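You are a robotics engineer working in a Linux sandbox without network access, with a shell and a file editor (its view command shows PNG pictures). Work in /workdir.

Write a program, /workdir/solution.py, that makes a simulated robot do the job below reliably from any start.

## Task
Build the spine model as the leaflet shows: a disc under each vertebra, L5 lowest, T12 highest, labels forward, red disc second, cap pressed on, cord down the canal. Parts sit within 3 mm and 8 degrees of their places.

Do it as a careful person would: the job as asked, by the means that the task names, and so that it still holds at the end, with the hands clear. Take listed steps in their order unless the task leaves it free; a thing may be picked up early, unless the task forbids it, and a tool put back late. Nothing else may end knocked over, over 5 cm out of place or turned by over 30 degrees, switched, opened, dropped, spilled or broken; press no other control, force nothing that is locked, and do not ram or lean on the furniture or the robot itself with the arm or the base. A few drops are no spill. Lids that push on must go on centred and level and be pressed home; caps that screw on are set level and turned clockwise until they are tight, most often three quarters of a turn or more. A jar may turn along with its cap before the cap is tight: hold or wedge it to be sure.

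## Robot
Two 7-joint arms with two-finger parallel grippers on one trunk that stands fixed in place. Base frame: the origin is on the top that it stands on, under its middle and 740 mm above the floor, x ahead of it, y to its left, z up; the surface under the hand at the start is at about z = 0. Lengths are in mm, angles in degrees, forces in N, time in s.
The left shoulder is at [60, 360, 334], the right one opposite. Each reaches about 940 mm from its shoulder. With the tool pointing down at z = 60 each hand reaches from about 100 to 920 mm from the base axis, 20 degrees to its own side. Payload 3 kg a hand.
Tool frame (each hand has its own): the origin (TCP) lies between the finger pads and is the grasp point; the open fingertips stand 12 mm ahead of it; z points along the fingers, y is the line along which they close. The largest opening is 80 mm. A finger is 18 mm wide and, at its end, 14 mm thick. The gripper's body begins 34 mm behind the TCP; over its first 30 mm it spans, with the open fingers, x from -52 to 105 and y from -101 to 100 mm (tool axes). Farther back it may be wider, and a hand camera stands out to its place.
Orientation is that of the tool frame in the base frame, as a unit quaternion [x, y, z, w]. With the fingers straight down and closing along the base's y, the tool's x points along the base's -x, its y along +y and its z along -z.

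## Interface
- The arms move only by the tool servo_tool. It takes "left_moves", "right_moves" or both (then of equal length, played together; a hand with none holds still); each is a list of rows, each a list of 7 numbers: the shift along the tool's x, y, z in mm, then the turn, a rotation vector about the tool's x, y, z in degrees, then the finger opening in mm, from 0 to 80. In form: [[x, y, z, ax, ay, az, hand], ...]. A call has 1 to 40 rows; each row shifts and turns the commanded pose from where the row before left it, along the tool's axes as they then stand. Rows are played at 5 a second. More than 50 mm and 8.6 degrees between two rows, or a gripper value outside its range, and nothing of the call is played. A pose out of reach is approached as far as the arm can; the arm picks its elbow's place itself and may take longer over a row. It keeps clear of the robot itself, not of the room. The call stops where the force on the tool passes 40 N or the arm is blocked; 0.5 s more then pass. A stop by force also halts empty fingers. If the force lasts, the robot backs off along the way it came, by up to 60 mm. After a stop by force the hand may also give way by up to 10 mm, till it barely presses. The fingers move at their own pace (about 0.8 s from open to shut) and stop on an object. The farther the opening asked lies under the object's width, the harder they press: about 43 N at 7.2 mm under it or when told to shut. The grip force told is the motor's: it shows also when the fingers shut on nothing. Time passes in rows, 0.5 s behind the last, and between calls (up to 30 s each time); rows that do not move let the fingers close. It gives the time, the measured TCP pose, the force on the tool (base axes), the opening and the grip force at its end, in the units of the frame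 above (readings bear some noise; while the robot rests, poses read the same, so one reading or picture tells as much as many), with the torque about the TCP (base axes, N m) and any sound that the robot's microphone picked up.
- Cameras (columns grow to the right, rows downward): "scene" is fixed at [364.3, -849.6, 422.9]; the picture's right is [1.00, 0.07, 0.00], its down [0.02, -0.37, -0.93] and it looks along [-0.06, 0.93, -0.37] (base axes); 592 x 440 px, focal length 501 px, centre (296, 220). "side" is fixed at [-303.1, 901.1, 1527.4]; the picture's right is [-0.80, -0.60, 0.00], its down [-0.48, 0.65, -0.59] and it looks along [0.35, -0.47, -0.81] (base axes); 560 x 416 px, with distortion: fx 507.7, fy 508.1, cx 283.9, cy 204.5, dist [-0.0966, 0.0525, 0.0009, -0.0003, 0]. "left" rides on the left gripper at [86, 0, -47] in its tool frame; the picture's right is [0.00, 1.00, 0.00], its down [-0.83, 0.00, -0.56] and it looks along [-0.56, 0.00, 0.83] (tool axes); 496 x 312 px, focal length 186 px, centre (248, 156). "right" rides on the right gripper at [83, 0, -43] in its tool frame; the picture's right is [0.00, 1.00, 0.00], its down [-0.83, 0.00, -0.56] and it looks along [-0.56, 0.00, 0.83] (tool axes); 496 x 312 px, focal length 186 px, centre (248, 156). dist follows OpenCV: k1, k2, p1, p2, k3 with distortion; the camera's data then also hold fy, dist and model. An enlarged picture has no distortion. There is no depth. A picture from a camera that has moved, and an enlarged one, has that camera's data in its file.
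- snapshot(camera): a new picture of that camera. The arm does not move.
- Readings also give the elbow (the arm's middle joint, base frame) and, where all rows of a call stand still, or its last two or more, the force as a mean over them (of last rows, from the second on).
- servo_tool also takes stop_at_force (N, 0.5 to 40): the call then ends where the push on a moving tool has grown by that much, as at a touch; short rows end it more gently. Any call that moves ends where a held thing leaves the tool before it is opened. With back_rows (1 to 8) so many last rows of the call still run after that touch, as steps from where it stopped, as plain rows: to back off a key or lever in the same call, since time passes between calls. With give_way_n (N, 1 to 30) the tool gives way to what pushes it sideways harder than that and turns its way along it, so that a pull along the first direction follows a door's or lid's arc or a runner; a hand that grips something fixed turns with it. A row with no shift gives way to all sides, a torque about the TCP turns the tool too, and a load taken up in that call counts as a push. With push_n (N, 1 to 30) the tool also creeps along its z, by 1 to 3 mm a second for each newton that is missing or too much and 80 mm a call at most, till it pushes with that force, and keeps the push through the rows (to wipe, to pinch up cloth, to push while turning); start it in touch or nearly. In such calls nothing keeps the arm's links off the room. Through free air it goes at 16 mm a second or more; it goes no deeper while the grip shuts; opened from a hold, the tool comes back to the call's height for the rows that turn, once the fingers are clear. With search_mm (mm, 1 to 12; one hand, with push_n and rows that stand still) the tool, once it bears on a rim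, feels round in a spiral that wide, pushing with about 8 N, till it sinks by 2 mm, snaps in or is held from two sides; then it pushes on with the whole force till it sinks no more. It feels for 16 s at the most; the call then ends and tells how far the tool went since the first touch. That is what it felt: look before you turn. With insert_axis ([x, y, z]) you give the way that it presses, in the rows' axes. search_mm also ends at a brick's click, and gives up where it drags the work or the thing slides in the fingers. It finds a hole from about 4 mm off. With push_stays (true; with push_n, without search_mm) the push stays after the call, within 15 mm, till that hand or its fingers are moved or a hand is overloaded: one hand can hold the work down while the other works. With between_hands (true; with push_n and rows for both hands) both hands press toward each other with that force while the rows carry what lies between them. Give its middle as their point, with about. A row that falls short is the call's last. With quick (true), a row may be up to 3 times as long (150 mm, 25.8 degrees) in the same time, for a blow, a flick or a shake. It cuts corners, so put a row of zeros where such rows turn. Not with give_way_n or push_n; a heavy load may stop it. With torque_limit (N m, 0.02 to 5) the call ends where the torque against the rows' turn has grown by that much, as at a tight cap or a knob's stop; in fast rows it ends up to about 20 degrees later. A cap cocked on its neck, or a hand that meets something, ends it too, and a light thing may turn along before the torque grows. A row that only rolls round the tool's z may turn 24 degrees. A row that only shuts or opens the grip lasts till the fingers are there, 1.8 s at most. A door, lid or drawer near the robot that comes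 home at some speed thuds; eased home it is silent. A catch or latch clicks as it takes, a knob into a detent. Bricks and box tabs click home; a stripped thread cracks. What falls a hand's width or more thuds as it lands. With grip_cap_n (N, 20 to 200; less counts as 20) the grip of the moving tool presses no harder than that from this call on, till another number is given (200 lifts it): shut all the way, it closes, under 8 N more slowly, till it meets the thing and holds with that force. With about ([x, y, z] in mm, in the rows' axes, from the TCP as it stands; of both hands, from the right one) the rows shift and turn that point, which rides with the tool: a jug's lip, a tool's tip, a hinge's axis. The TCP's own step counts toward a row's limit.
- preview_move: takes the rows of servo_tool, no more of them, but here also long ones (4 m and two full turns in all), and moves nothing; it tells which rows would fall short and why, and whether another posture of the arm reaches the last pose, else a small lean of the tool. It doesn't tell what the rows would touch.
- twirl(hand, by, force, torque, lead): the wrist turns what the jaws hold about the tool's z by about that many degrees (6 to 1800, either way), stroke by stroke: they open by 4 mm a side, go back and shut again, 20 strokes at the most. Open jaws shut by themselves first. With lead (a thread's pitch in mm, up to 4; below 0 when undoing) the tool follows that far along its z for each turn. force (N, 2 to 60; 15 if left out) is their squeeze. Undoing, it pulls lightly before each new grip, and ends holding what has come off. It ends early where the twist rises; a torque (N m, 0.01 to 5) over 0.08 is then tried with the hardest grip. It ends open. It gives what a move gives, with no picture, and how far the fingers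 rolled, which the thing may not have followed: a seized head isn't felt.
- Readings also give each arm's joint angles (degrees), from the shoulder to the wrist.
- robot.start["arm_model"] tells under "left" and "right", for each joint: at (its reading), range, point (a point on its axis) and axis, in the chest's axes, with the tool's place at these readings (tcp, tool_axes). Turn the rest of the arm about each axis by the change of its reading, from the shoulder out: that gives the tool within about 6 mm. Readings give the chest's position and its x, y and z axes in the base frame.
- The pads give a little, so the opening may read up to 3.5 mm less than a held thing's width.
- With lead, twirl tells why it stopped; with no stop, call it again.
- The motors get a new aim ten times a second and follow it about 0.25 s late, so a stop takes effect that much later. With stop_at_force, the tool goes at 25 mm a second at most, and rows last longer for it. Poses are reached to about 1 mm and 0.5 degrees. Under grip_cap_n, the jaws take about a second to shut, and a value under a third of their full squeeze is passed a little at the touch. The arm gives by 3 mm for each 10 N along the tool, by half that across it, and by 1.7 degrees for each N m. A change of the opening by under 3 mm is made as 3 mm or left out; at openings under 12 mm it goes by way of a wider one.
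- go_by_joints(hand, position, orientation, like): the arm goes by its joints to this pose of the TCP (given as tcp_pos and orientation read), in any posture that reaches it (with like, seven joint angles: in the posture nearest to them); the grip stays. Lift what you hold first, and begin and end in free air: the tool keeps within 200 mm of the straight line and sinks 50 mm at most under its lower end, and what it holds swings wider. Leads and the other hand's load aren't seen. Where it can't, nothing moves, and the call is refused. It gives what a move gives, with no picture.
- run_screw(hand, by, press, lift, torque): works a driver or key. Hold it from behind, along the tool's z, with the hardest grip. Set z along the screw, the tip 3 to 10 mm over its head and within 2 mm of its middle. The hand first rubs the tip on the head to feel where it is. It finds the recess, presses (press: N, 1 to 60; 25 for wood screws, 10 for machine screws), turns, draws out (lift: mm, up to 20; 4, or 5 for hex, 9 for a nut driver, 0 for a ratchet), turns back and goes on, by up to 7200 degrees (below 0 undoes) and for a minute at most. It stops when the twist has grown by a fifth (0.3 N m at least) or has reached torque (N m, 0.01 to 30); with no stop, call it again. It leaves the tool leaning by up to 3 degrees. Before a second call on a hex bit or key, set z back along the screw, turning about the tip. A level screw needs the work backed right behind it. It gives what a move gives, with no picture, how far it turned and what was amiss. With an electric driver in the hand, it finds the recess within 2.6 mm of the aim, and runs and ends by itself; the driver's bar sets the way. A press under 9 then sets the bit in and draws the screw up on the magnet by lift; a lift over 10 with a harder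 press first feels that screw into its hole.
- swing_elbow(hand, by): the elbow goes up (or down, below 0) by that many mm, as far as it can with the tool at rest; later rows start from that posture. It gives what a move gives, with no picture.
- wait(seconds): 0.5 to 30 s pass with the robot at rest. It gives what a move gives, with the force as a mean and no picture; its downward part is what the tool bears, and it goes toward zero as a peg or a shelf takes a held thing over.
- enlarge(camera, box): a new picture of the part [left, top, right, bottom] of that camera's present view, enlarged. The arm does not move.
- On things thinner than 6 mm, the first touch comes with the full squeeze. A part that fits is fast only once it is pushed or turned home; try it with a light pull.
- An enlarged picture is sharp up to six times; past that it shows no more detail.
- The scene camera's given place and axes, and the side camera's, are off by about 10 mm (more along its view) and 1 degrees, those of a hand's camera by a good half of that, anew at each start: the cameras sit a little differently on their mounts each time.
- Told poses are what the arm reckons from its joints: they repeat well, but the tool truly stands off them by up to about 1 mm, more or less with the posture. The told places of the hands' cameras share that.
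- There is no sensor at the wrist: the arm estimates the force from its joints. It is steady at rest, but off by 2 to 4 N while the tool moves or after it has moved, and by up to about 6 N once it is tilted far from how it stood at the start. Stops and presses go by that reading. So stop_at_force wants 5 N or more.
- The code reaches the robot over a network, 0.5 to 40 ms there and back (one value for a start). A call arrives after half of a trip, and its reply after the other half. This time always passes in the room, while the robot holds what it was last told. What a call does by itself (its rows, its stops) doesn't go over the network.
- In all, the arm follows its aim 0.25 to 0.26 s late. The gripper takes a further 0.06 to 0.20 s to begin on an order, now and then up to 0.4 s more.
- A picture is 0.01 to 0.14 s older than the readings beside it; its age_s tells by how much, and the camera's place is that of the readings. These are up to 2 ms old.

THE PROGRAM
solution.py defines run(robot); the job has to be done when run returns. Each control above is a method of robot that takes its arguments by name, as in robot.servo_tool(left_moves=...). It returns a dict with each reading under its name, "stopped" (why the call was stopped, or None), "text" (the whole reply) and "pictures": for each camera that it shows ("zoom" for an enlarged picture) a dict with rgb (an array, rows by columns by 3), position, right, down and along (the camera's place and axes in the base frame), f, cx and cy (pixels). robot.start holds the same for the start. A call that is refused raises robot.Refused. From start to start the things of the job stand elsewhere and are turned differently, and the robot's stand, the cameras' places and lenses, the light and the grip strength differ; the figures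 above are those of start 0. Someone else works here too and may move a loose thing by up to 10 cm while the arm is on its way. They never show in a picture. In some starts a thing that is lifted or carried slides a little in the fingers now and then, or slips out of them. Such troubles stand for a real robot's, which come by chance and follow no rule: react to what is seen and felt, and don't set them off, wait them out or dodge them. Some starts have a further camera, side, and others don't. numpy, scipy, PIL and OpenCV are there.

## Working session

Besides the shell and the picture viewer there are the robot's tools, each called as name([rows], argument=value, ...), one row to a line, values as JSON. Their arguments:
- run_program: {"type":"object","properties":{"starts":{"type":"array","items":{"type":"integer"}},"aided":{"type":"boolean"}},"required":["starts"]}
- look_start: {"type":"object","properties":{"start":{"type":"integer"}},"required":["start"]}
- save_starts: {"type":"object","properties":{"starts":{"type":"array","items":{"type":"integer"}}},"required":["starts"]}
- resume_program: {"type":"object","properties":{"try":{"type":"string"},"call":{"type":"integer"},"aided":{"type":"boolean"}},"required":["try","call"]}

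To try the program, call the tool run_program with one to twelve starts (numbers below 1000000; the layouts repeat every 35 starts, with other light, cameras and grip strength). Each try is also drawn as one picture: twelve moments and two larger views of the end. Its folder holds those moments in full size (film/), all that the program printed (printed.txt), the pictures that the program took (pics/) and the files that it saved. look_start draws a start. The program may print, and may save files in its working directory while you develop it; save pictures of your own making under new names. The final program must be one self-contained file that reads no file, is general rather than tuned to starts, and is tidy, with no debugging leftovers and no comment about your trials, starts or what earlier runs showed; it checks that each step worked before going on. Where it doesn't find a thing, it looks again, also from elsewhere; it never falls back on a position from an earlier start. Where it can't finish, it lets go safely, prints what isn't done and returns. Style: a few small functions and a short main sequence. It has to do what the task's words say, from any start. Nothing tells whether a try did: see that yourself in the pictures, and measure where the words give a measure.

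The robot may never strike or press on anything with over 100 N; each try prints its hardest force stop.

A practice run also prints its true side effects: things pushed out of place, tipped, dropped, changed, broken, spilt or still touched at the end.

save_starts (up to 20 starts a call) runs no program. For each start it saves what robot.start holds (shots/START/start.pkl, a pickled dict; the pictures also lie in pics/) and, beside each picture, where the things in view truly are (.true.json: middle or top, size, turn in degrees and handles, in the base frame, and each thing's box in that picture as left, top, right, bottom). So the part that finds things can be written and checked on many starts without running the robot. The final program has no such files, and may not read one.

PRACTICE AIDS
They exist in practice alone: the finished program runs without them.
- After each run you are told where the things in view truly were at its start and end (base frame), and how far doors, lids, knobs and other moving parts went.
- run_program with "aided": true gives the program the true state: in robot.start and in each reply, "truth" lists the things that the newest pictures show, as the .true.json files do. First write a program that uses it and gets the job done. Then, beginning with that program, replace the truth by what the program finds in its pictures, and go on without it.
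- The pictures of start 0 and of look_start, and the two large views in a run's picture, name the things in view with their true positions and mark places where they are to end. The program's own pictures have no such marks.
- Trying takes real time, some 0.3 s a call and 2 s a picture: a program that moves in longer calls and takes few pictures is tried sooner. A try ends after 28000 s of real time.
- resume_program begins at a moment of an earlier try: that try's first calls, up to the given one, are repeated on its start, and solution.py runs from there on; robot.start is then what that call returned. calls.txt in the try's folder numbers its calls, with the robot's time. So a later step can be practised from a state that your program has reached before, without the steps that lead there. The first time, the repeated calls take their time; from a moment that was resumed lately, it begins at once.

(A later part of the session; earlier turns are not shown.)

```bash
cd /workdir && ls && cat runs/013_start0/log.txt | head -150
```

```text
dev
pics
runs
shots
solution.py
src
start0
[8 10s] stand [290.22  58.74] 26.67
[9 12s] park left 190.0 190.0 [ -2.3 -18.    0.7 125.7  -0.6 106.2  -1.5]
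[10 14s] park right 190.0 190.0 [  7.1 -17.5  -6.4 125.5  -1.2 106.2   2. ]
[11 15s] park left 190.0 190.0 [ -7.2 -15.3  -6.5 123.3  -9.2 105.  -12.6]
[12 15s] leaflet [458.   358.74] 6.0
[23 18s] cal (0.0, -120.0, 280.0) 0 34 0.82
[25 20s] cal (0.0, 120.0, 280.0) 0 34 0.85
[27 22s] cal (0.0, 0.0, 110.0) 55 34 0.85
[29 23s] cal (0.0, 0.0, 110.0) 55 55 0.81
[29 23s] cal (0.0, 0.0, 110.0) 55 55 0.03
[31 25s] cal (20.0, 0.0, 100.0) 0 10 0.9
[33 28s] cal (0.0, 0.0, 110.0) -55 55 0.04
[33 28s] cal (0.0, 0.0, 110.0) -55 55 0.8
[35 30s] cal (-20.0, 0.0, 110.0) 0 52 0.94
[37 31s] cal (0.0, 0.0, 60.0) 0 34 0.91
[39 32s] cal (60.0, -50.0, 60.0) 0 34 0.9
[41 33s] cal (60.0, 50.0, 60.0) 0 34 0.89
[41 33s] calibrated right 10 [  4.28   3.36 -19.06   0.71  -0.09  -0.11] [ 300.94 -205.09   14.05] [-0.   -0.27  5.85] 0.14
[43 37s] park right 190.0 190.0 [ 11.2 -18.1  -9.9 125.6  -2.1 106.3   2.5]
[47 40s] cal (0.0, -120.0, 280.0) 0 34 0.24
[47 40s] cal (0.0, -120.0, 280.0) 0 34 0.75
[49 43s] cal (0.0, 120.0, 280.0) 0 34 0.77
[49 43s] cal (0.0, 120.0, 280.0) 0 34 0.29
[51 45s] cal (0.0, 0.0, 110.0) 55 34 0.81
[51 45s] cal (0.0, 0.0, 110.0) 55 34 0.27
[53 46s] cal (0.0, 0.0, 110.0) 55 55 0.94
[53 46s] cal (0.0, 0.0, 110.0) 55 55 0.23
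[53 46s] cal (0.0, 0.0, 110.0) 55 55 0.11
[55 49s] cal (20.0, 0.0, 100.0) 0 10 0.73
[55 49s] cal (20.0, 0.0, 100.0) 0 10 0.17
[57 52s] cal (0.0, 0.0, 110.0) -55 55 0.06
[57 52s] cal (0.0, 0.0, 110.0) -55 55 1.0
[57 52s] cal (0.0, 0.0, 110.0) -55 55 0.27
[59 54s] cal (-20.0, 0.0, 110.0) 0 52 0.84
[59 54s] cal (-20.0, 0.0, 110.0) 0 52 0.21
[61 55s] cal (0.0, 0.0, 60.0) 0 34 0.73
[61 55s] cal (0.0, 0.0, 60.0) 0 34 0.19
[63 56s] cal (60.0, -50.0, 60.0) 0 34 0.15
[63 56s] cal (60.0, -50.0, 60.0) 0 34 0.21
[63 56s] cal (60.0, -50.0, 60.0) 0 34 0.84
[65 58s] cal (60.0, 50.0, 60.0) 0 34 0.84
[65 58s] calibrated left 10 [ 1.45  0.46 -1.26 -0.41 -0.07 -0.19] [331.67 359.64  27.44] [0.6  0.15 1.27] 0.17
[67 61s] park left 190.0 190.0 [-10.8 -15.   -3.2 123.2  -9.  105.  -13.4]
[67 61s] == a blue disc
[70 62s] grasp a blue disc [ 301.   -271.47   12.4 ] 101.7 (12.0, 9.0, 1.0) 0.0 y-1 h-90 t34
[74 67s] grasp a blue disc [ 301.43 -271.5    13.88] 99.7 (12.0, 18.0, 1.0) 0.0 y0 h-0 t34
[78 76s] grasp a blue disc [ 301.31 -271.49   14.39] 99.1 (12.0, 18.0, 1.0) 0.0 y0 h-0 t34
[80 78s] pick [ 301.41 -271.6    14.25] [-0.06 -1.34] 98.89 0.74
[82 83s] grip 31.5 33.0 [ 0.58 -0.14  0.42]
[93 95s] rod [303.63  65.41] 27.07 [  1.99   1.2  321.41] 0.05 0.18
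[95 96s] load [-0.47  0.17  1.97] [-0.5   0.97  0.1 ] 0.83 31.5
[100 99s] lined up [-0.3  -0.75  4.55] [-0.22  0.    0.14]
[101 116s]   ! servo_tool None the right tool went since the first touch: [-2.9, -0.5, 0.0]
[101 116s] sunk [-2.8  -0.25  2.45] [ 5.  -0.9  9.2] 31.5
[102 118s]   ! servo_tool None heard: thud
[106 124s] park right 190.0 190.0 [  8.  -17.7  -7.4 125.5  -1.2 106.3   1.5]
[106 124s] == L5
[109 125s] grasp L5 [331.53 359.98  28.13] -86.55 (12.0, 0.0, 1.0) 0.0 y0 h90 t34
[113 130s] grasp L5 [331.67 359.52  27.27] -84.93 (12.0, 0.0, 1.0) 0.0 y0 h90 t34
[115 132s] pick [331.91 360.01  28.22] [-2.45 -0.94] -86.63 0.66
[117 137s] grip 50.8 51.0 [-0.21 -0.01  0.01]
[127 148s] rod [293.98  59.67] 26.78 [  0.     1.31 321.21] -0.07 0.16
[129 149s] load [-0.33  0.75 -0.61] [-0.98  0.69  0.54] 0.69 50.8
[134 152s] lined up [-0.5   0.14  4.29] [-0.14  0.21  0.18]
[135 170s]   ! servo_tool None the left tool went since the first touch: [3.6, -1.3, -3.8]
[135 170s] sunk [ 3.3  -1.06 -4.31] [ 5.7 -2.4  4.1] 50.8
[140 179s] park left 190.0 190.0 [-23.1 -15.5   7.8 123.5  -7.2 104.4 -16.3]
[140 179s] == the red disc
[143 180s] grasp the red disc [ 301.25 -205.32   13.33] 83.97 (12.0, 9.0, 1.0) 0.0 y-1 h-90 t34
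[147 185s] grasp the red disc [ 300.91 -205.13   14.91] 84.07 (12.0, 18.0, 1.0) 0.0 y0 h-0 t34
[151 194s] grasp the red disc [ 300.67 -205.14   14.41] 82.88 (12.0, 9.0, 1.0) 0.0 y-1 h-90 t34
[155 203s] grasp the red disc [ 300.79 -205.04   14.77] 84.39 (12.0, 18.0, 1.0) 0.0 y0 h-0 t34
[161 213s] pick [ 301.19 -205.58   15.51] [-0.59  0.4 ] 84.57 0.64
[163 218s] grip 31.5 33.0 [-0.01 -0.77  0.02]
[171 228s] rod [298.28  61.76] 26.24 [ -0.75   1.64 321.14] 0.12 0.34
[173 229s] load [-0.5   0.58 -0.35] [-1.19 -0.09 -1.65] 0.74 31.5
[176 231s] lined up [-0.08  0.15  4.47] [-0.08  0.06 -0.05]
[177 244s]   ! servo_tool None the right tool went since the first touch: [-0.8, -2.6, -63.0]
[177 244s] sunk [ -0.28  -3.05 -63.23] [ 1.9 -0.7  4.3] 31.5
[178 245s]   ! servo_tool None heard: thud
[182 250s] park right 190.0 190.0 [  4.7 -17.6  -4.1 125.4  -0.9 106.3   1.5]
[182 250s] == L4
[185 251s] grasp L4 [224.23 460.16  27.36] -97.33 (12.0, 0.0, 1.0) 0.0 y0 h90 t34
[189 260s] grasp L4 [225.11 460.7   27.8 ] -94.3 (12.0, 0.0, 1.0) 0.0 y0 h90 t34
[191 261s] pick [225.13 460.8   27.7 ] [-1.28 -0.13] -94.8 0.72
[193 267s] grip 48.2 48.66 [-0.53 -0.6   0.42]
[196 271s] REFUSED go_by_joints it found no way there; nothing moved
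[197 271s] REFUSED go_by_joints it found no way there; nothing moved
[197 271s] Traceback (most recent call last):
  File "solution.py", line 1014, in run
    try: _run(_Robot(robot))
         ~~~~^^^^^^^^^^^^^^^
  File "solution.py", line 989, in run
    take(A,part,[]);thread(A,part);park(A)
                    ~~~~~~^^^^^^^^
  File "solution.py", line 953, in thread
    arm.begin(route, at_rod=True)
    ~~~~~~~~~^^^^^^^^^^^^^^^^^^^^
  File "solution.py", line 276, in begin
    raise Trouble(f'the {self.side} arm finds no clear way')
<run_path>.Trouble: the left arm finds no clear way

[197 271s] cpu 16.39
```

```bash
cd /workdir && cat src/a_head.py src/b_chain.py src/c_arm.py
```

```text
"""Builds the spine model: discs and vertebrae onto the rod, the cap on top, the cord down the canal."""
import itertools
from collections import namedtuple

import cv2
import numpy as np
from scipy import ndimage
from scipy.optimize import least_squares
from scipy.spatial.transform import Rotation

UP = np.array([0.0, 0.0, 1.0])


class Trouble(Exception):
    """A step did not work."""


# ---------------------------------------------------------------- poses (4 x 4 matrices, mm and degrees)

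def pose(place=(0, 0, 0), turn=(0, 0, 0)):
    T = np.eye(4)
    T[:3, :3] = Rotation.from_rotvec(turn, degrees=True).as_matrix()
    T[:3, 3] = place
    return T


def flat(place, yaw):
    return pose(place, (0, 0, yaw))


def tool(place, heading, tilt):
    """Tool pose whose hand leans by tilt toward heading; the camera is then on top, at the opposite side."""
    return flat(place, heading) @ pose(turn=(0, 180 + tilt, 0))


def shifted(T, by):
    return pose(by) @ T


def apply(T, points):
    return np.asarray(points, float) @ T[:3, :3].T + T[:3, 3]


def turn_of(T):
    return Rotation.from_matrix(T[..., :3, :3]).as_rotvec(degrees=True)


def bearing(v):
    return np.degrees(np.arctan2(v[1], v[0]))


def lean(T):
    return np.degrees(np.arccos(np.clip(T[2, 2], -1, 1)))


def norm(v):
    return np.linalg.norm(v, axis=-1)


inv = np.linalg.inv


# ---------------------------------------------------------------- the arms' shape and reach

# Balls (x, y, z, radius) that cover the hand, its camera and the fingers, in the tool frame.
HAND = [(0, y, z, r) for y in (-78, -39, 0, 39, 78) for z, r in ((-58, 27), (-100, 33))] + [
    (0, -70, -140, 30), (0, 70, -140, 30), (90, 0, -60, 20), (55, 0, -85, 10), (-40, 0, -68, 17), (0, -42, -5, 16), (0, 42, -5, 16)]
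POST = [((-5, 0, 110), (-190, 0, 880), 26), ((-90, 0, 95), (55, 0, 95), 32), ((0, 0, 0), (0, 0, 50), 58)]


def to_segment(points, a, b):
    a, d = np.asarray(a, float), np.subtract(b, a)
    along = np.clip((points - a) @ d / max(d @ d, 1e-9), 0, 1)
    return norm(points - a - along[..., None] * d)


class Chain:
    """One arm's joints, and balls that cover its links. Every method takes a batch of postures."""

    def __init__(self, model, chest):
        self.zero = np.array(model['at'])
        self.low, self.high = np.array(model['range']).T
        p = self.points = np.array(model['point']) + chest
        a = self.axes = np.array(model['axis']) / norm(model['axis'])[:, None]
        self.tip = pose(np.add(model['tcp'], chest), turn_of(np.array(model['tool_axes']).T))
        self.shoulder = p[0]
        forearm, side = a[4] * ((p[3] - p[4]) @ a[4]), a[0, 2] * a[5]
        balls = [(0, p[0] + k * a[1], 58) for k in (-70, 0, 70)]
        balls += [(0, p[0] - k * UP - j * a[0, 2] * a[1], r) for k, j, r in
                  ((70, 45, 58), (130, 10, 57), (180, 0, 57), (220, 0, 60), (270, 0, 67), (320, 0, 73))]
        balls += [(1, (p[0] + p[2]) / 2, 60), (2, p[3] + 55 * a[3], 60), (2, p[3] - 55 * a[3], 60)]
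        balls += [(3, p[4] + k * forearm, 58) for k in (0.95, 0.75)]
        balls += [(4, p[4] + k * forearm + j * side, r) for k, j, r in
                  ((0.55, 0, 58), (0.4, 50, 45), (0.25, 80, 35), (0.12, 80, 42), (0, 80, 52), (0, 10, 50))]
        balls += [(5, apply(self.tip, (0, 0, z)), 48) for z in (-140, -190, -240)]
        balls += [(6, apply(self.tip, b[:3]), b[3]) for b in HAND]
        self.link, self.centres, self.radii = (np.array(v) for v in zip(*balls))

    def frames(self, q):
        """The motion of each link from the start posture: (postures, 7, 4, 4)."""
        q = np.atleast_2d(q)
        T = np.zeros(q.shape + (4, 4))
        turns = ((q - self.zero)[..., None] * self.axes).reshape(-1, 3)
        T[..., :3, :3] = Rotation.from_rotvec(turns, degrees=True).as_matrix().reshape(-1, 7, 3, 3)
        T[..., :3, 3] = self.points - np.einsum('njab,jb->nja', T[..., :3, :3], self.points)
        T[..., 3, 3] = 1
        for j in range(1, 7):
            T[:, j] = T[:, j - 1] @ T[:, j]
        return T

    def tools(self, q):
        return self.frames(q)[:, 6] @ self.tip

    def balls(self, q):
        T = self.frames(q)[:, self.link]
        return np.einsum('njab,jb->nja', T[..., :3, :3], self.centres) + T[..., :3, 3]

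    def solve(self, goal, q, steps=40):
        """Postures for the goal, each found from its own first guess, and which of them do reach it."""
        q = np.array(np.atleast_2d(q), float)
        for _ in range(steps):
            T = self.frames(q)
            now = T[:, 6] @ self.tip
            miss = np.hstack([(goal[:3, 3] - now[:, :3, 3]) / 300, np.radians(turn_of(goal @ inv(now)))])
            axes = np.einsum('njab,jb->nja', T[..., :3, :3], self.axes)
            points = np.einsum('njab,jb->nja', T[..., :3, :3], self.points) + T[..., :3, 3]
            J = np.concatenate([np.cross(axes, now[:, None, :3, 3] - points) / 300, axes], 2)
            for _ in range(2):
                step = (J @ np.linalg.solve(J.transpose(0, 2, 1) @ J + 1e-3 * np.eye(6), miss[..., None]))[..., 0]
                J = J * ~((q <= self.low) & (step < 0) | (q >= self.high) & (step > 0))[..., None]
            step /= np.maximum(1, np.abs(step).max(1, keepdims=True) / 0.4)
            q = np.clip(q + np.degrees(step), self.low, self.high)
        return q, norm(miss) < 0.003

    def slack(self, q):
        """Degrees left to the nearest end of a joint."""
        return np.minimum(q - self.low, self.high - q).min(-1)

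    def own_gap(self, balls):
        """Room between the wrist or hand and the arm's own column and foot."""
        inner, outer = self.link <= 1, self.link >= 4
        gaps = (norm(balls[:, outer, None] - balls[:, None, inner]) - self.radii[inner]).min(2)
        heel = self.shoulder * (1, 1, 0) - (75, 0, 0)
        return (np.minimum(gaps, norm(balls[:, outer] - heel) - 100) - self.radii[outer]).min(1)

# ---------------------------------------------------------------- moving

TILT = 34            # at this lean the hand's camera looks straight down, and the rod passes the hand
FLY_Z = 400
BODY_GAP = 33        # the robot keeps at least this far from itself
EASY = 12            # a route with so many mm to spare is an easy one
ROD_TOP = 321


class Room:
    """What the arms have to keep off."""

    def __init__(self):
        self.stand = None        # pose of the rod's foot
        self.middle = -50        # y between the two trays
        self.leaflet = pose((440, 400, 0))       # the middle of its lower edge; it leans back toward the wall
        self.seen = {}           # where each part was last seen

    def gap(self, balls, hand, at_rod):
        x, y, z = np.moveaxis(balls, -1, 0)
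        behind = apply(inv(self.leaflet), balls)[..., 0]
        leaflet = np.max([(0.62 * z - 8 - behind) / 1.2, z - 268, self.middle + 30 - y], 0)
        gaps = [np.clip(self.leaflet[0, 3] + 210, 600, 650) - x, leaflet, np.where(hand, np.inf, z - 36)]
        if self.stand is not None:
            sacrum = to_segment(balls, *apply(self.stand, [(-35, 5, 80), (35, 5, 80)])) - 22
            rod = to_segment(balls, *apply(self.stand, [(0, 0, 0), (0, 0, ROD_TOP)])) - 18
            spine = to_segment(balls, *apply(self.stand, [(0, 25, 130), (0, 25, ROD_TOP - 40)])) - 48
            gaps += [sacrum, np.where(hand & at_rod, np.inf, np.minimum(rod, spine))]
        return np.min(gaps, 0)


def between(a, b, step, turn_step=8):
    """Poses on the straight way from a (left out) to b."""
    shift, turn = b[:3, 3] - a[:3, 3], turn_of(inv(a) @ b)
    n = max(1, int(np.ceil(max(norm(shift) / step, norm(turn) / turn_step))))
    return [shifted(a @ pose(turn=turn * k / n), shift * k / n) for k in range(1, n + 1)]


class Arm:
    def __init__(self, robot, side, room):
        self.robot, self.side, self.room = robot, side, room
        self.sign = 1 if side == 'left' else -1
        self.chain = Chain(robot.start['arm_model'][side], robot.start['chest position'])
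        self.other = None
        self.opening = 80
        self.load = None         # the pose of the held part in the tool's frame
        self.read(robot.start)
        self.told_mount = inv(self.T) @ told_pose(robot.start['pictures'][side])
        self.camera_fix, self.white = np.eye(4), 1

    def read(self, reply):
        self.T = pose(reply[self.side + '_tcp_pos'])
        self.T[:3, :3] = Rotation.from_quat(reply[self.side + '_orientation']).as_matrix()
        self.q = np.array(reply[self.side + '_joint angles'])
        self.width = reply[self.side + '_grip_width']
        self.force = np.array(reply[self.side + '_ft_force'])
        return reply

    def rows(self, rows, **options):
        """Plays the rows; tells whether they ran to their end."""
        for k in range(0, len(rows), 40):
            moves = [[*map(float, row), float(self.opening)] for row in rows[k:k + 40]]
            if self.read(self.robot.servo_tool(**{self.side + '_moves': moves}, **options))['stopped']:
                return False
        return True

    def move(self, *route, step=40, **options):
        path = [self.T]
        for goal in route:
            path += between(path[-1], goal, step)
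        steps = [inv(a) @ b for a, b in zip(path, path[1:])]
        return self.rows([[*s[:3, 3], *turn_of(s)] for s in steps], **options)

    def rise(self, by, **options):
        return self.move(shifted(self.T, by * UP), **options)

    def grip(self, opening):
        self.opening = opening
        self.rows([[0] * 6])

    def home(self, like=tool((0, 0, 0), 0, TILT)):
        """The pose high over this arm's tray, turned like the given one."""
        return shifted(like, (390, self.room.middle + 420 * self.sign, FLY_Z) - like[:3, 3])

    def margin(self, q, at_rod):
        """How many mm each posture has to spare: to the robot itself, to the room and to the joints' ends."""
        chain, other = self.chain, self.other.chain
        balls = chain.balls(q)
        body = [to_segment(balls, a, b) - r for a, b, r in POST]
        body.append((norm(balls[:, :, None] - other.balls(self.other.q)[0]) - other.radii).min(2))
        spare = np.minimum(np.min(body, 0) - BODY_GAP, self.room.gap(balls, chain.link == 6, at_rod)) - chain.radii
        return np.min([spare[:, chain.link > 0].min(1), chain.own_gap(balls) - BODY_GAP, 3 * (chain.slack(q) - 1)], 0)

    def trace(self, q, route, at_rod):
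        """The least margin on the route for each posture that it is begun in, and the postures at its end."""
        least = np.full(len(q), np.inf)
        for a, b in zip(route[:1] + route, route):
            for goal in between(a, b, 45, 14):
                q, reached = self.chain.solve(goal, q, 4)
                least = np.minimum(least, np.where(reached, self.margin(q, at_rod), -np.inf))
        return least, q

    def spare(self, route, at_rod=False):
        """The least margin on the route if it is begun from where the arm is."""
        return self.trace(self.q[None], [self.T] + route, at_rod)[0][0]

    def postures(self, route, at_rod=False):
        """Postures at the route's first pose from which the whole route is clear, and their margins."""
        guesses = np.random.default_rng(0).uniform((-150, -60, -150, 80, -130, 0, -200),
                                                   (150, 90, 150, 170, 130, 150, 110), (120, 7))
        q, reached = self.chain.solve(route[-1], np.vstack([self.q, guesses]))
        q = q[reached & (self.margin(q, at_rod) > 0)]
        if not len(q):
            return q, np.zeros(0)
        q = self.trace(q, route[::-1], at_rod)[1]
        least = self.trace(q, route, at_rod)[0]
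        return q[least > 0], least[least > 0]

    def ease(self, route, at_rod=False):
        return self.postures(route, at_rod)[1].max(initial=-1)

    def begin(self, route, at_rod=False):
        """Goes to the route's first pose, in a posture from which the rest is clear."""
        q, least = self.postures(route, at_rod)
        enough = np.clip(least.max(initial=0) - 3, 0, EASY)
        if self.spare(route, at_rod) > enough:
            return self.move(route[0])
        for like in q[np.argsort(0.03 * norm(q - self.q) - np.minimum(least, 2 * EASY))][:12:2]:
            if self.jump(route[0], like) and self.spare(route, at_rod) > enough - 6:
                return True
        raise Trouble(f'the {self.side} arm finds no clear way')

    def jump(self, goal, like):
        try:
            self.read(self.robot.go_by_joints(hand=self.side, position=goal[:3, 3].tolist(), like=like.tolist(),
                                              orientation=Rotation.from_matrix(goal[:3, :3]).as_quat().tolist()))
        except self.robot.Refused:
            return False
        return True

    def camera(self, T):
        return T @ self.told_mount @ self.camera_fix

    def eye_over(self, T, place):
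        """The tool's pose, shifted sideways till its camera stands straight over the place."""
        return shifted(T, (place - self.camera(T)[:3, 3]) * (1, 1, 0))

    def picture(self, around=None, radius=0):
        """The hand camera's whole view, or a close-up of a ball in the room."""
        if around is None:
            return Picture(self.robot.snapshot(camera=self.side)['pictures'][self.side], self.camera_fix, self.white)
        whole = Picture(self.robot.start['pictures'][self.side])
        whole.pose = self.camera(self.T)
        ring = whole.pixels(around + radius * np.vstack([whole.pose[:3, :2].T, -whole.pose[:3, :2].T]))
        size = np.array(whole.rgb.shape[1::-1])
        half = size * np.clip((np.ptp(ring, axis=0) / size).max(), 1 / 6, 0.9) / 2
        middle = np.clip(ring.mean(0), half, size - half)
        reply = self.robot.enlarge(camera=self.side, box=[*(middle - half).tolist(), *(middle + half).tolist()])
        return Picture(reply['pictures']['zoom'], self.camera_fix, self.white)
```

```bash
cd /workdir && cat src/d_pic.py src/e_parts.py
```

```text
# ---------------------------------------------------------------- pictures

# Hue, its tolerance and the least saturation of each colour.
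COLOURS = {'purple': (277, 30, 0.25), 'blue': (216, 14, 0.45), 'green': (133, 28, 0.3), 'yellow': (49, 14, 0.55),
           'orange': (25, 10, 0.58), 'red': (0, 15, 0.45), 'sky': (194, 18, 0.1), 'cream': (45, 25, 0.05)}
LEVELS = {'L5': 'purple', 'L4': 'blue', 'L3': 'green', 'L2': 'yellow', 'L1': 'orange', 'T12': 'red'}


def told_pose(data):
    T = pose(data['position'])
    T[:3, :3] = Rotation.from_matrix(np.column_stack([data['right'], data['down'], data['along']])).as_matrix()
    return T


class Picture:
    def __init__(self, data, fix=np.eye(4), white=1):
        self.rgb = np.minimum((data['rgb'] + 1.0) / white, 256 / np.max(white)).astype(np.float32)
        self.f, self.centre = data['f'], np.array([data['cx'], data['cy']])
        self.told = told_pose(data)
        self.pose = self.told @ fix

    def pixels(self, points):
        p = apply(inv(self.pose), points)
        return self.centre + self.f * p[..., :2] / np.maximum(p[..., 2:], 1)

    def colours(self, points):
        """The colour seen at each point of a grid of points; black outside the picture."""
        return cv2.remap(self.rgb, (self.pixels(points) - 0.5).astype(np.float32), None, cv2.INTER_LINEAR)


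def coloured(rgb, colour, pale=1):
    hue, tolerance, least = COLOURS[colour]
    h, s, v = cv2.split(cv2.cvtColor(rgb, cv2.COLOR_RGB2HSV))
    return (np.abs((h - hue + 180) % 360 - 180) < tolerance) & (s > least * pale) & (v > 25)


class Plan:
    """What a picture shows on the x-y plane of a pose, as a square map around the pose's origin."""

    def __init__(self, picture, T, half, mm):
        steps = np.arange(-half, half + mm / 2, mm)
        self.mm = mm
        self.points = apply(T, np.stack([*np.meshgrid(steps, steps), np.zeros((len(steps),) * 2)], -1))
        self.rgb = picture.colours(self.points)
        self.value = self.rgb.max(2)

    def ring(self, inner, outer):
        n = int(outer / self.mm)
        r = np.hypot(*np.mgrid[-n:n + 1, -n:n + 1]) * self.mm
        return ((r >= inner) & (r <= outer)).astype(np.uint8)

    def mean(self, values, inner, outer):
        """The mean of a map over a ring around each of its points."""
        ring = self.ring(inner, outer)
        return cv2.filter2D(values.astype(np.float32), -1, ring / ring.sum(), borderType=cv2.BORDER_CONSTANT)

    def tinted(self):
        return np.ptp(self.rgb, axis=2) > 10 + 0.12 * self.value

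    def busy(self):
        """Where something stands or an edge runs: anything but a plain grey surface."""
        shade = ndimage.gaussian_filter(np.log(self.value + 30), 1)
        steep = cv2.morphologyEx(shade, cv2.MORPH_GRADIENT, np.ones((3, 3))) > 0.2
        return steep | self.tinted() | (self.value < 0.3 * np.median(self.value))

    def blobs(self, mask, least, most, seeds=True):
        """The points of each patch of the mask whose area lies between the bounds and that holds a seed."""
        labels, _ = ndimage.label(mask)
        areas = np.bincount(labels.ravel()) * self.mm ** 2
        return [self.points[labels == k] for k in np.unique(labels[mask & seeds]) if least < areas[k] < most]


def pose_along(points):
    """The level pose in the middle of the points, with its x along their greatest spread."""
    return flat(points.mean(0), bearing(np.linalg.eigh(np.cov(points[:, :2].T))[1][:, 1]))


# ---------------------------------------------------------------- fitting outlines
# An outline is an array (n, 2, 3): points, and level normals that lead from the plain side of the edge to the other.

def oval(a, b, z=0):
    angle = np.linspace(0, 2 * np.pi, 72, endpoint=False)
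    normals = np.column_stack([np.cos(angle), np.sin(angle), 0 * angle])
    stretched = normals * (a, b, 0)
    return np.stack([stretched / norm(stretched)[:, None] * (a, b, 0) + z * UP, normals], 1)


def line(a, b, n):
    normal = np.cross(UP, np.subtract(b, a))
    return np.stack(np.broadcast_arrays(np.linspace(a, b, n + 2)[1:-1], normal / norm(normal)), 1)


def box(a, b):
    corners = np.array([(a, b, 0), (-a, b, 0), (-a, -b, 0), (a, -b, 0), (a, b, 0)])
    return np.vstack([line(p, q, int(1.6 * norm(q - p))) for p, q in zip(corners, corners[1:])])


def inward(outline):
    return outline * [[1], [-1]]


def silhouette(rings, eye):
    """The outline that a pile of level ovals shows to an eye above it."""
    ovals = np.array([oval(*ring) for ring in rings])
    rays = ovals[:, :, 0] - eye
    outermost = np.argmax((rays * ovals[:, :, 1]).sum(-1) / -rays[..., 2], 0)
    return ovals[outermost, np.arange(len(outermost))]


def edges(picture, T, outline, reach):
    """The outline's points that have an edge within reach, and for each the first clear one along its normal."""
    points, normals = outline[:, :1], outline[:, 1:]
    pixel = norm((picture.pose - T)[:3, 3]) / picture.f
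    blur = max(0.7 * pixel, reach / 12)
    steps = np.arange(-reach - 2 * blur, reach + 2 * blur, blur / 4)
    strips = [picture.colours(apply(T, points + steps[:, None] * normals + k * blur * np.cross(UP, normals)))
              for k in (-2, -1, 0, 1, 2)]
    slope = norm(ndimage.gaussian_filter1d(np.log(np.mean(strips, 0) + 30), 4, axis=1, order=1))
    peak = (slope > np.roll(slope, 1, 1)) & (slope >= np.roll(slope, -1, 1)) & (np.abs(steps) <= reach)
    clear = peak & (slope > np.maximum(0.008, 0.45 * (slope * peak).max(1, keepdims=True)))
    found = clear.any(1) & (np.min(strips, (0, 2, 3)) > 0)
    return outline[found], (points[:, 0] + steps[clear.argmax(1), None] * normals[:, 0])[found]


def tamed(misses):
    """Misses over 1 count for little more than 1."""
    return misses / (1 + misses ** 2) ** 0.4


def fit(pictures, T, outline_for, play, reaches=(2.5, 1.2, 0.7)):
    """The pose near T that lays an outline on the pictures' edges, and the share of the outline that then lies on one.

    outline_for gives the outline for an eye at a place in the thing's frame; play tells how far each of the
    pose's three shifts and three turns may be off.
    """
    change = np.zeros(6)
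    for reach in reaches:
        now, matches, count = T @ pose(change[:3], change[3:]), [], 0
        for picture in pictures:
            whole = outline_for(apply(inv(now), picture.pose[:3, 3]))
            outline, seen = edges(picture, now, whole, reach)
            at, along = (picture.pixels(apply(now, seen + k * np.cross(UP, outline[:, 1]))) for k in (0, 1))
            across = (along - at)[:, ::-1] * (1, -1) / norm(along - at)[:, None] ** 2
            matches.append((picture, outline[:, 0], at, across))
            count += len(whole)

        def misses(x):
            moved = T @ pose(x[:3], x[3:])
            return np.concatenate([((picture.pixels(apply(moved, points)) - at) * across).sum(1)
                                   for picture, points, at, across in matches]) * 5 / reach
        change = least_squares(lambda x: np.append(2 * x / play, tamed(misses(x))), change, ftol=1e-4).x
    return T @ pose(change[:3], change[3:]), np.sum(np.abs(misses(change)) < 2) / count


# ---------------------------------------------------------------- the parts

HOLE, ROD, STRIP = box(5.2, 3.2), box(4.5, 2.5), box(64.5, 9.3)
STRIP_PLACE = np.array([0, -43, 12])       # the middle of the colour strip, from the rod's foot
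SACRUM_TOP, CANAL_Y, TRAY_FLOOR = 100, 27.5, 4

# The tool's pose in the part's frame, the part's width there, how unwelcome the grasp is, and whether it serves at the rod.
Grasp = namedtuple('Grasp', 'pose width cost mounts')


def pinch(corner, heading, tilt):
    """The tool's pose with the lowest edge of the fingertips at the given place."""
    return tool(corner, heading, tilt) @ pose((9 * min(1, tilt / 20), 0, -12))


def grid(xs, ys, z):
    return np.stack(np.broadcast_arrays(*np.meshgrid(xs, ys), z), -1)


def holes(picture, around, half, z):
    """Rough poses of the small dark oblongs that lie in a bright face."""
    plan = Plan(picture, pose((*around[:2], z)), half, 0.7)
    value = cv2.blur(plan.value, (3, 3))
    dark = plan.value < 0.7 * cv2.morphologyEx(value, cv2.MORPH_CLOSE, plan.ring(0, 5))
    framed = plan.mean(value, 0, 2.5) < 0.75 * cv2.erode(value, plan.ring(8, 11))
    return [pose_along(blob) for blob in plan.blobs(dark, 20, 100, framed)]


class Part:
    """A part's frame lies in the middle of its top; x runs along its hole, y to the spine's back."""
    side = 'right'                   # the arm that handles it
    middle = (0, 0, 0)
    radius, span = 31, 55            # of a picture of its outline, and of one of all of it with the fingers' places
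    share = 0.6                      # so much of its outline has to be seen
    play = (2, 2, 4, 3, 3, 5)
    clearance = 7                    # the fingers open so much wider than it is
    turns = range(0, 360, 45)        # the ways round in which it may be mounted
    headroom, guided = 22, 76        # it is brought in this far over its entry, and led down this far under it

    def settled(self, T):
        """The measured pose, laid level on the table or the tray's floor if it nearly lies so."""
        floor = min((0, TRAY_FLOOR), key=lambda z: abs(z + self.lying - T[2, 3]))
        rise = T[2, 3] - floor - self.lying
        return flat(T[:3, 3] - 0.6 * rise * UP, bearing(T[:, 0])) if abs(rise) < 2 and lean(T) < 3 else T

    def turned_like(self, T, other):
        return T

    def entry(self, stand, turn):
        return stand @ flat((ROD_TOP + self.height) * UP, turn)

    def out_of_sight(self, T, held):
        """The tool's pose, turned so that the held part leaves the view straight down free."""
        return T


class Disc(Part):
    height = lying = 10
    turns = (0, 180)
    rings = [(21.8, 15.7, 0), (23, 16.5, -5), (21.8, 15.7, -10)]

    def __init__(self, name, colour):
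        self.name, self.colour = name, colour
        self.grasps = []
        for heading, skew, tilt in itertools.product((90, 270, 0, 180), (0, -22, 22), (TILT, 47, 15)):
            turned = flat((0, 0, 0), heading + skew)
            self.grasps.append(Grasp(turned @ pinch((2, 0, -8.3), 0, tilt), 2 * norm(turned[:2, 1] * self.rings[1][:2]),
                                     abs(skew) / 7 + (tilt != TILT), tilt == TILT))

    def spot(self, picture, around, half):
        return [T for T in holes(picture, around, half, 13) if self.has_colour(picture, T)]

    def turned_like(self, T, other):
        return min((T @ flat((0, 0, 0), turn) for turn in self.turns), key=lambda U: norm(turn_of(inv(other) @ U)))

    def has_colour(self, picture, T):
        return coloured(picture.colours(apply(T, oval(14, 11)[None, :, 0])), self.colour).mean() > 0.5

    def face(self, eye):
        return np.vstack([oval(*self.rings[0]), HOLE])

    def outline(self, eye):
        return np.vstack([silhouette(self.rings, eye), HOLE])


class Vertebra(Disc):
    height = lying = 24
    side, span, clearance, turns = 'left', 76, 12, (0,)

    def __init__(self, name, colour):
        self.name, self.colour = name, colour
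        level = list(LEVELS).index(name)
        a, b = 25.5 - 1.17 * level, 17.65 - 0.51 * level
        self.rings = [(a, b, 0), (a, b, -self.height)]
        self.grasps = []
        for heading, tilt in itertools.product((90, 270), (TILT, 45, 17, 0)):
            cost = abs(tilt - TILT) / 17 + 2 * (tilt > TILT)
            self.grasps += [Grasp(tool((0, 0, -1), heading, tilt), 2 * a, cost, tilt in (TILT, 17)),
                            Grasp(tool((0, 58, -1), heading, tilt), 9, cost + 1, False)]

    def spot(self, picture, around, half):
        found = []
        for hole, flip in itertools.product(holes(picture, around, half, 28), (0, 180)):
            points = apply(hole @ flat((0, 0, 0), flip), grid(np.arange(-18, 19), np.arange(55, 75), -8))
            tip = points[coloured(picture.colours(points), self.colour)]
            if len(tip) > 25:
                T = flat(hole[:3, 3], bearing(tip.mean(0) - hole[:3, 3]) - 90)
                arch = picture.colours(apply(T, grid((-12, -10, 10, 12), (22, 26, 30), -5)))
                found += [T] * bool(coloured(arch, 'cream').mean() > 0.5)
        return found

    def has_colour(self, picture, T):
        return coloured(picture.colours(apply(T, grid(np.arange(-9, 10), np.arange(58, 72), -8))), self.colour).sum() > 20

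    def outline(self, eye):
        return np.vstack([silhouette(self.rings, eye), self.face(eye)])

    def out_of_sight(self, T, held):
        process_ahead = held[0, 1] > 0
        return shifted(T @ pose(turn=(0, 10 - (180 - lean(T)), 0)), 15 * UP) if process_ahead else T


class Cap(Part):
    height = lying = 24
    name, share, clearance, play = 'the cap', 0.33, 10, (2, 2, 3, 0.5, 0.5, 0.1)
    rings = [(11.5, 11.5, 0), (13.4, 13.4, -2), (13.4, 13.4, -24)]
    grasps = [Grasp(pinch((2, 0, -12), heading, tilt), 27, tilt != TILT, tilt == TILT)
              for heading, tilt in itertools.product(range(0, 360, 20), (TILT, 47, 15))]

    def spot(self, picture, around, half):
        plan = Plan(picture, pose((*around[:2], 26)), half, 1)
        shade = np.log(plan.value + 20)
        rim = plan.mean(shade, 14, 16) - plan.mean(shade, 11, 13)
        dark = cv2.dilate(cv2.blur(plan.value, (3, 3)), plan.ring(0, 8)) < 0.7 * plan.mean(plan.value, 20, 45)
        grey = plan.mean(plan.tinted() | (plan.value == 0), 0, 14) < 0.1
        return [pose(p) for p in plan.points[(rim == ndimage.maximum_filter(rim, 9)) & (rim > 0.15) & dark & grey]]

    def face(self, eye):
        return inward(silhouette(self.rings, eye))

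    outline = face


class Cord(Part):
    """Its frame lies at its tip, and y runs to its head."""
    name, middle, radius, span, share, clearance, play = 'the cord', (0, 85, 0), 105, 115, 0.5, 16, (2, 0.1, 4, 1, 0.01, 5)
    length, shaft, lying, headroom = 186, 168, 14, 55
    grasps = [Grasp(tool((0, 118, 4), 90, tilt), 10, abs(tilt - TILT) / 10, True) for tilt in (TILT, 45, 20)]

    def spot(self, picture, around, half):
        plan = Plan(picture, pose((*around[:2], 18)), half + 90, 1)
        found = []
        for blob in plan.blobs(coloured(plan.rgb, 'yellow'), 1400, 3000):
            T = pose_along(blob) @ flat((0, 0, 0), 90)
            y = apply(inv(T), blob)[:, 1]
            if y.max() > -y.min():
                T, y = T @ flat((0, 0, 0), 180), -y
            found += [T @ pose((0, (y.max() + y.min() - self.length) / 2, 0))] * bool(abs(np.ptp(y) - self.length) < 18)
        return found

    def face(self, eye):
        return np.vstack([line((-4.8, 18, 0), (-4.8, 160, 0), 50), line((4.8, 160, 0), (4.8, 18, 0), 50)])

    def outline(self, eye):
        return np.vstack([line((-4.8, 18, 0), (-4.8, 98, 0), 50), line((4.8, 98, 0), (4.8, 18, 0), 50)])

    def entry(self, stand, turn):
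        return stand @ flat((0, CANAL_Y, self.top), turn) @ pose(turn=(90, 0, 0))


def spot_stand(picture, around, half):
    """The pose of the rod's foot, told from the colour strip on the stand's base, or None."""
    plan = Plan(picture, pose((*around[:2], STRIP_PLACE[2])), half + 80, 2)
    shares = [np.sqrt(np.abs(plan.mean(coloured(plan.rgb, colour, 0.6), 0, 10))) for colour in LEVELS.values()]
    best, strip = 2.2, None
    for yaw in range(0, 360, 3):
        steps = np.outer(2.5 - np.arange(6), flat((0, 0, 0), yaw)[1::-1, 0]) * 21.3 / plan.mm
        score = sum(np.roll(share, step, (0, 1)) for share, step in zip(shares, steps.round().astype(int)))
        if score.max() > best:
            best, strip = score.max(), flat(plan.points.reshape(-1, 3)[score.argmax()], yaw)
    if strip is not None:
        strip = fit([picture], strip, lambda eye: STRIP, (5, 5, 0.01, 0.001, 0.001, 5), (5, 3, 1.5))[0]
        return flat(apply(strip, -STRIP_PLACE) * (1, 1, 0), bearing(strip[:, 0]))


def spot_leaflet(picture, middle):
    """The pose of the middle of the leaflet's lower edge: the sharpest long step from dark to bright behind the tray."""
    def step(T):
        shade = np.log(picture.colours(apply(T, grid((-14, -9, -4, 4, 9, 14), np.arange(-150, 150, 10), 0))).mean(2) + 30)
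        return np.quantile(shade[:, 3:].min(1) - shade[:, :3].max(1), 0.3)
    return max((flat((x, middle + 300, 0), yaw) for x in range(350, 540, 3) for yaw in range(-14, 15, 2)), key=step)


def see(part, picture, around, half):
    """Every part of this kind that the picture shows lying near a place, the surest first."""
    fits = [fit([picture], T, part.face, (4, 4, 1.5, 1, 1, 8), (4, 2, 1.5)) for T in part.spot(picture, around, half)]
    return [T for T, share in sorted(fits, key=lambda f: -f[1]) if share > part.share]
```

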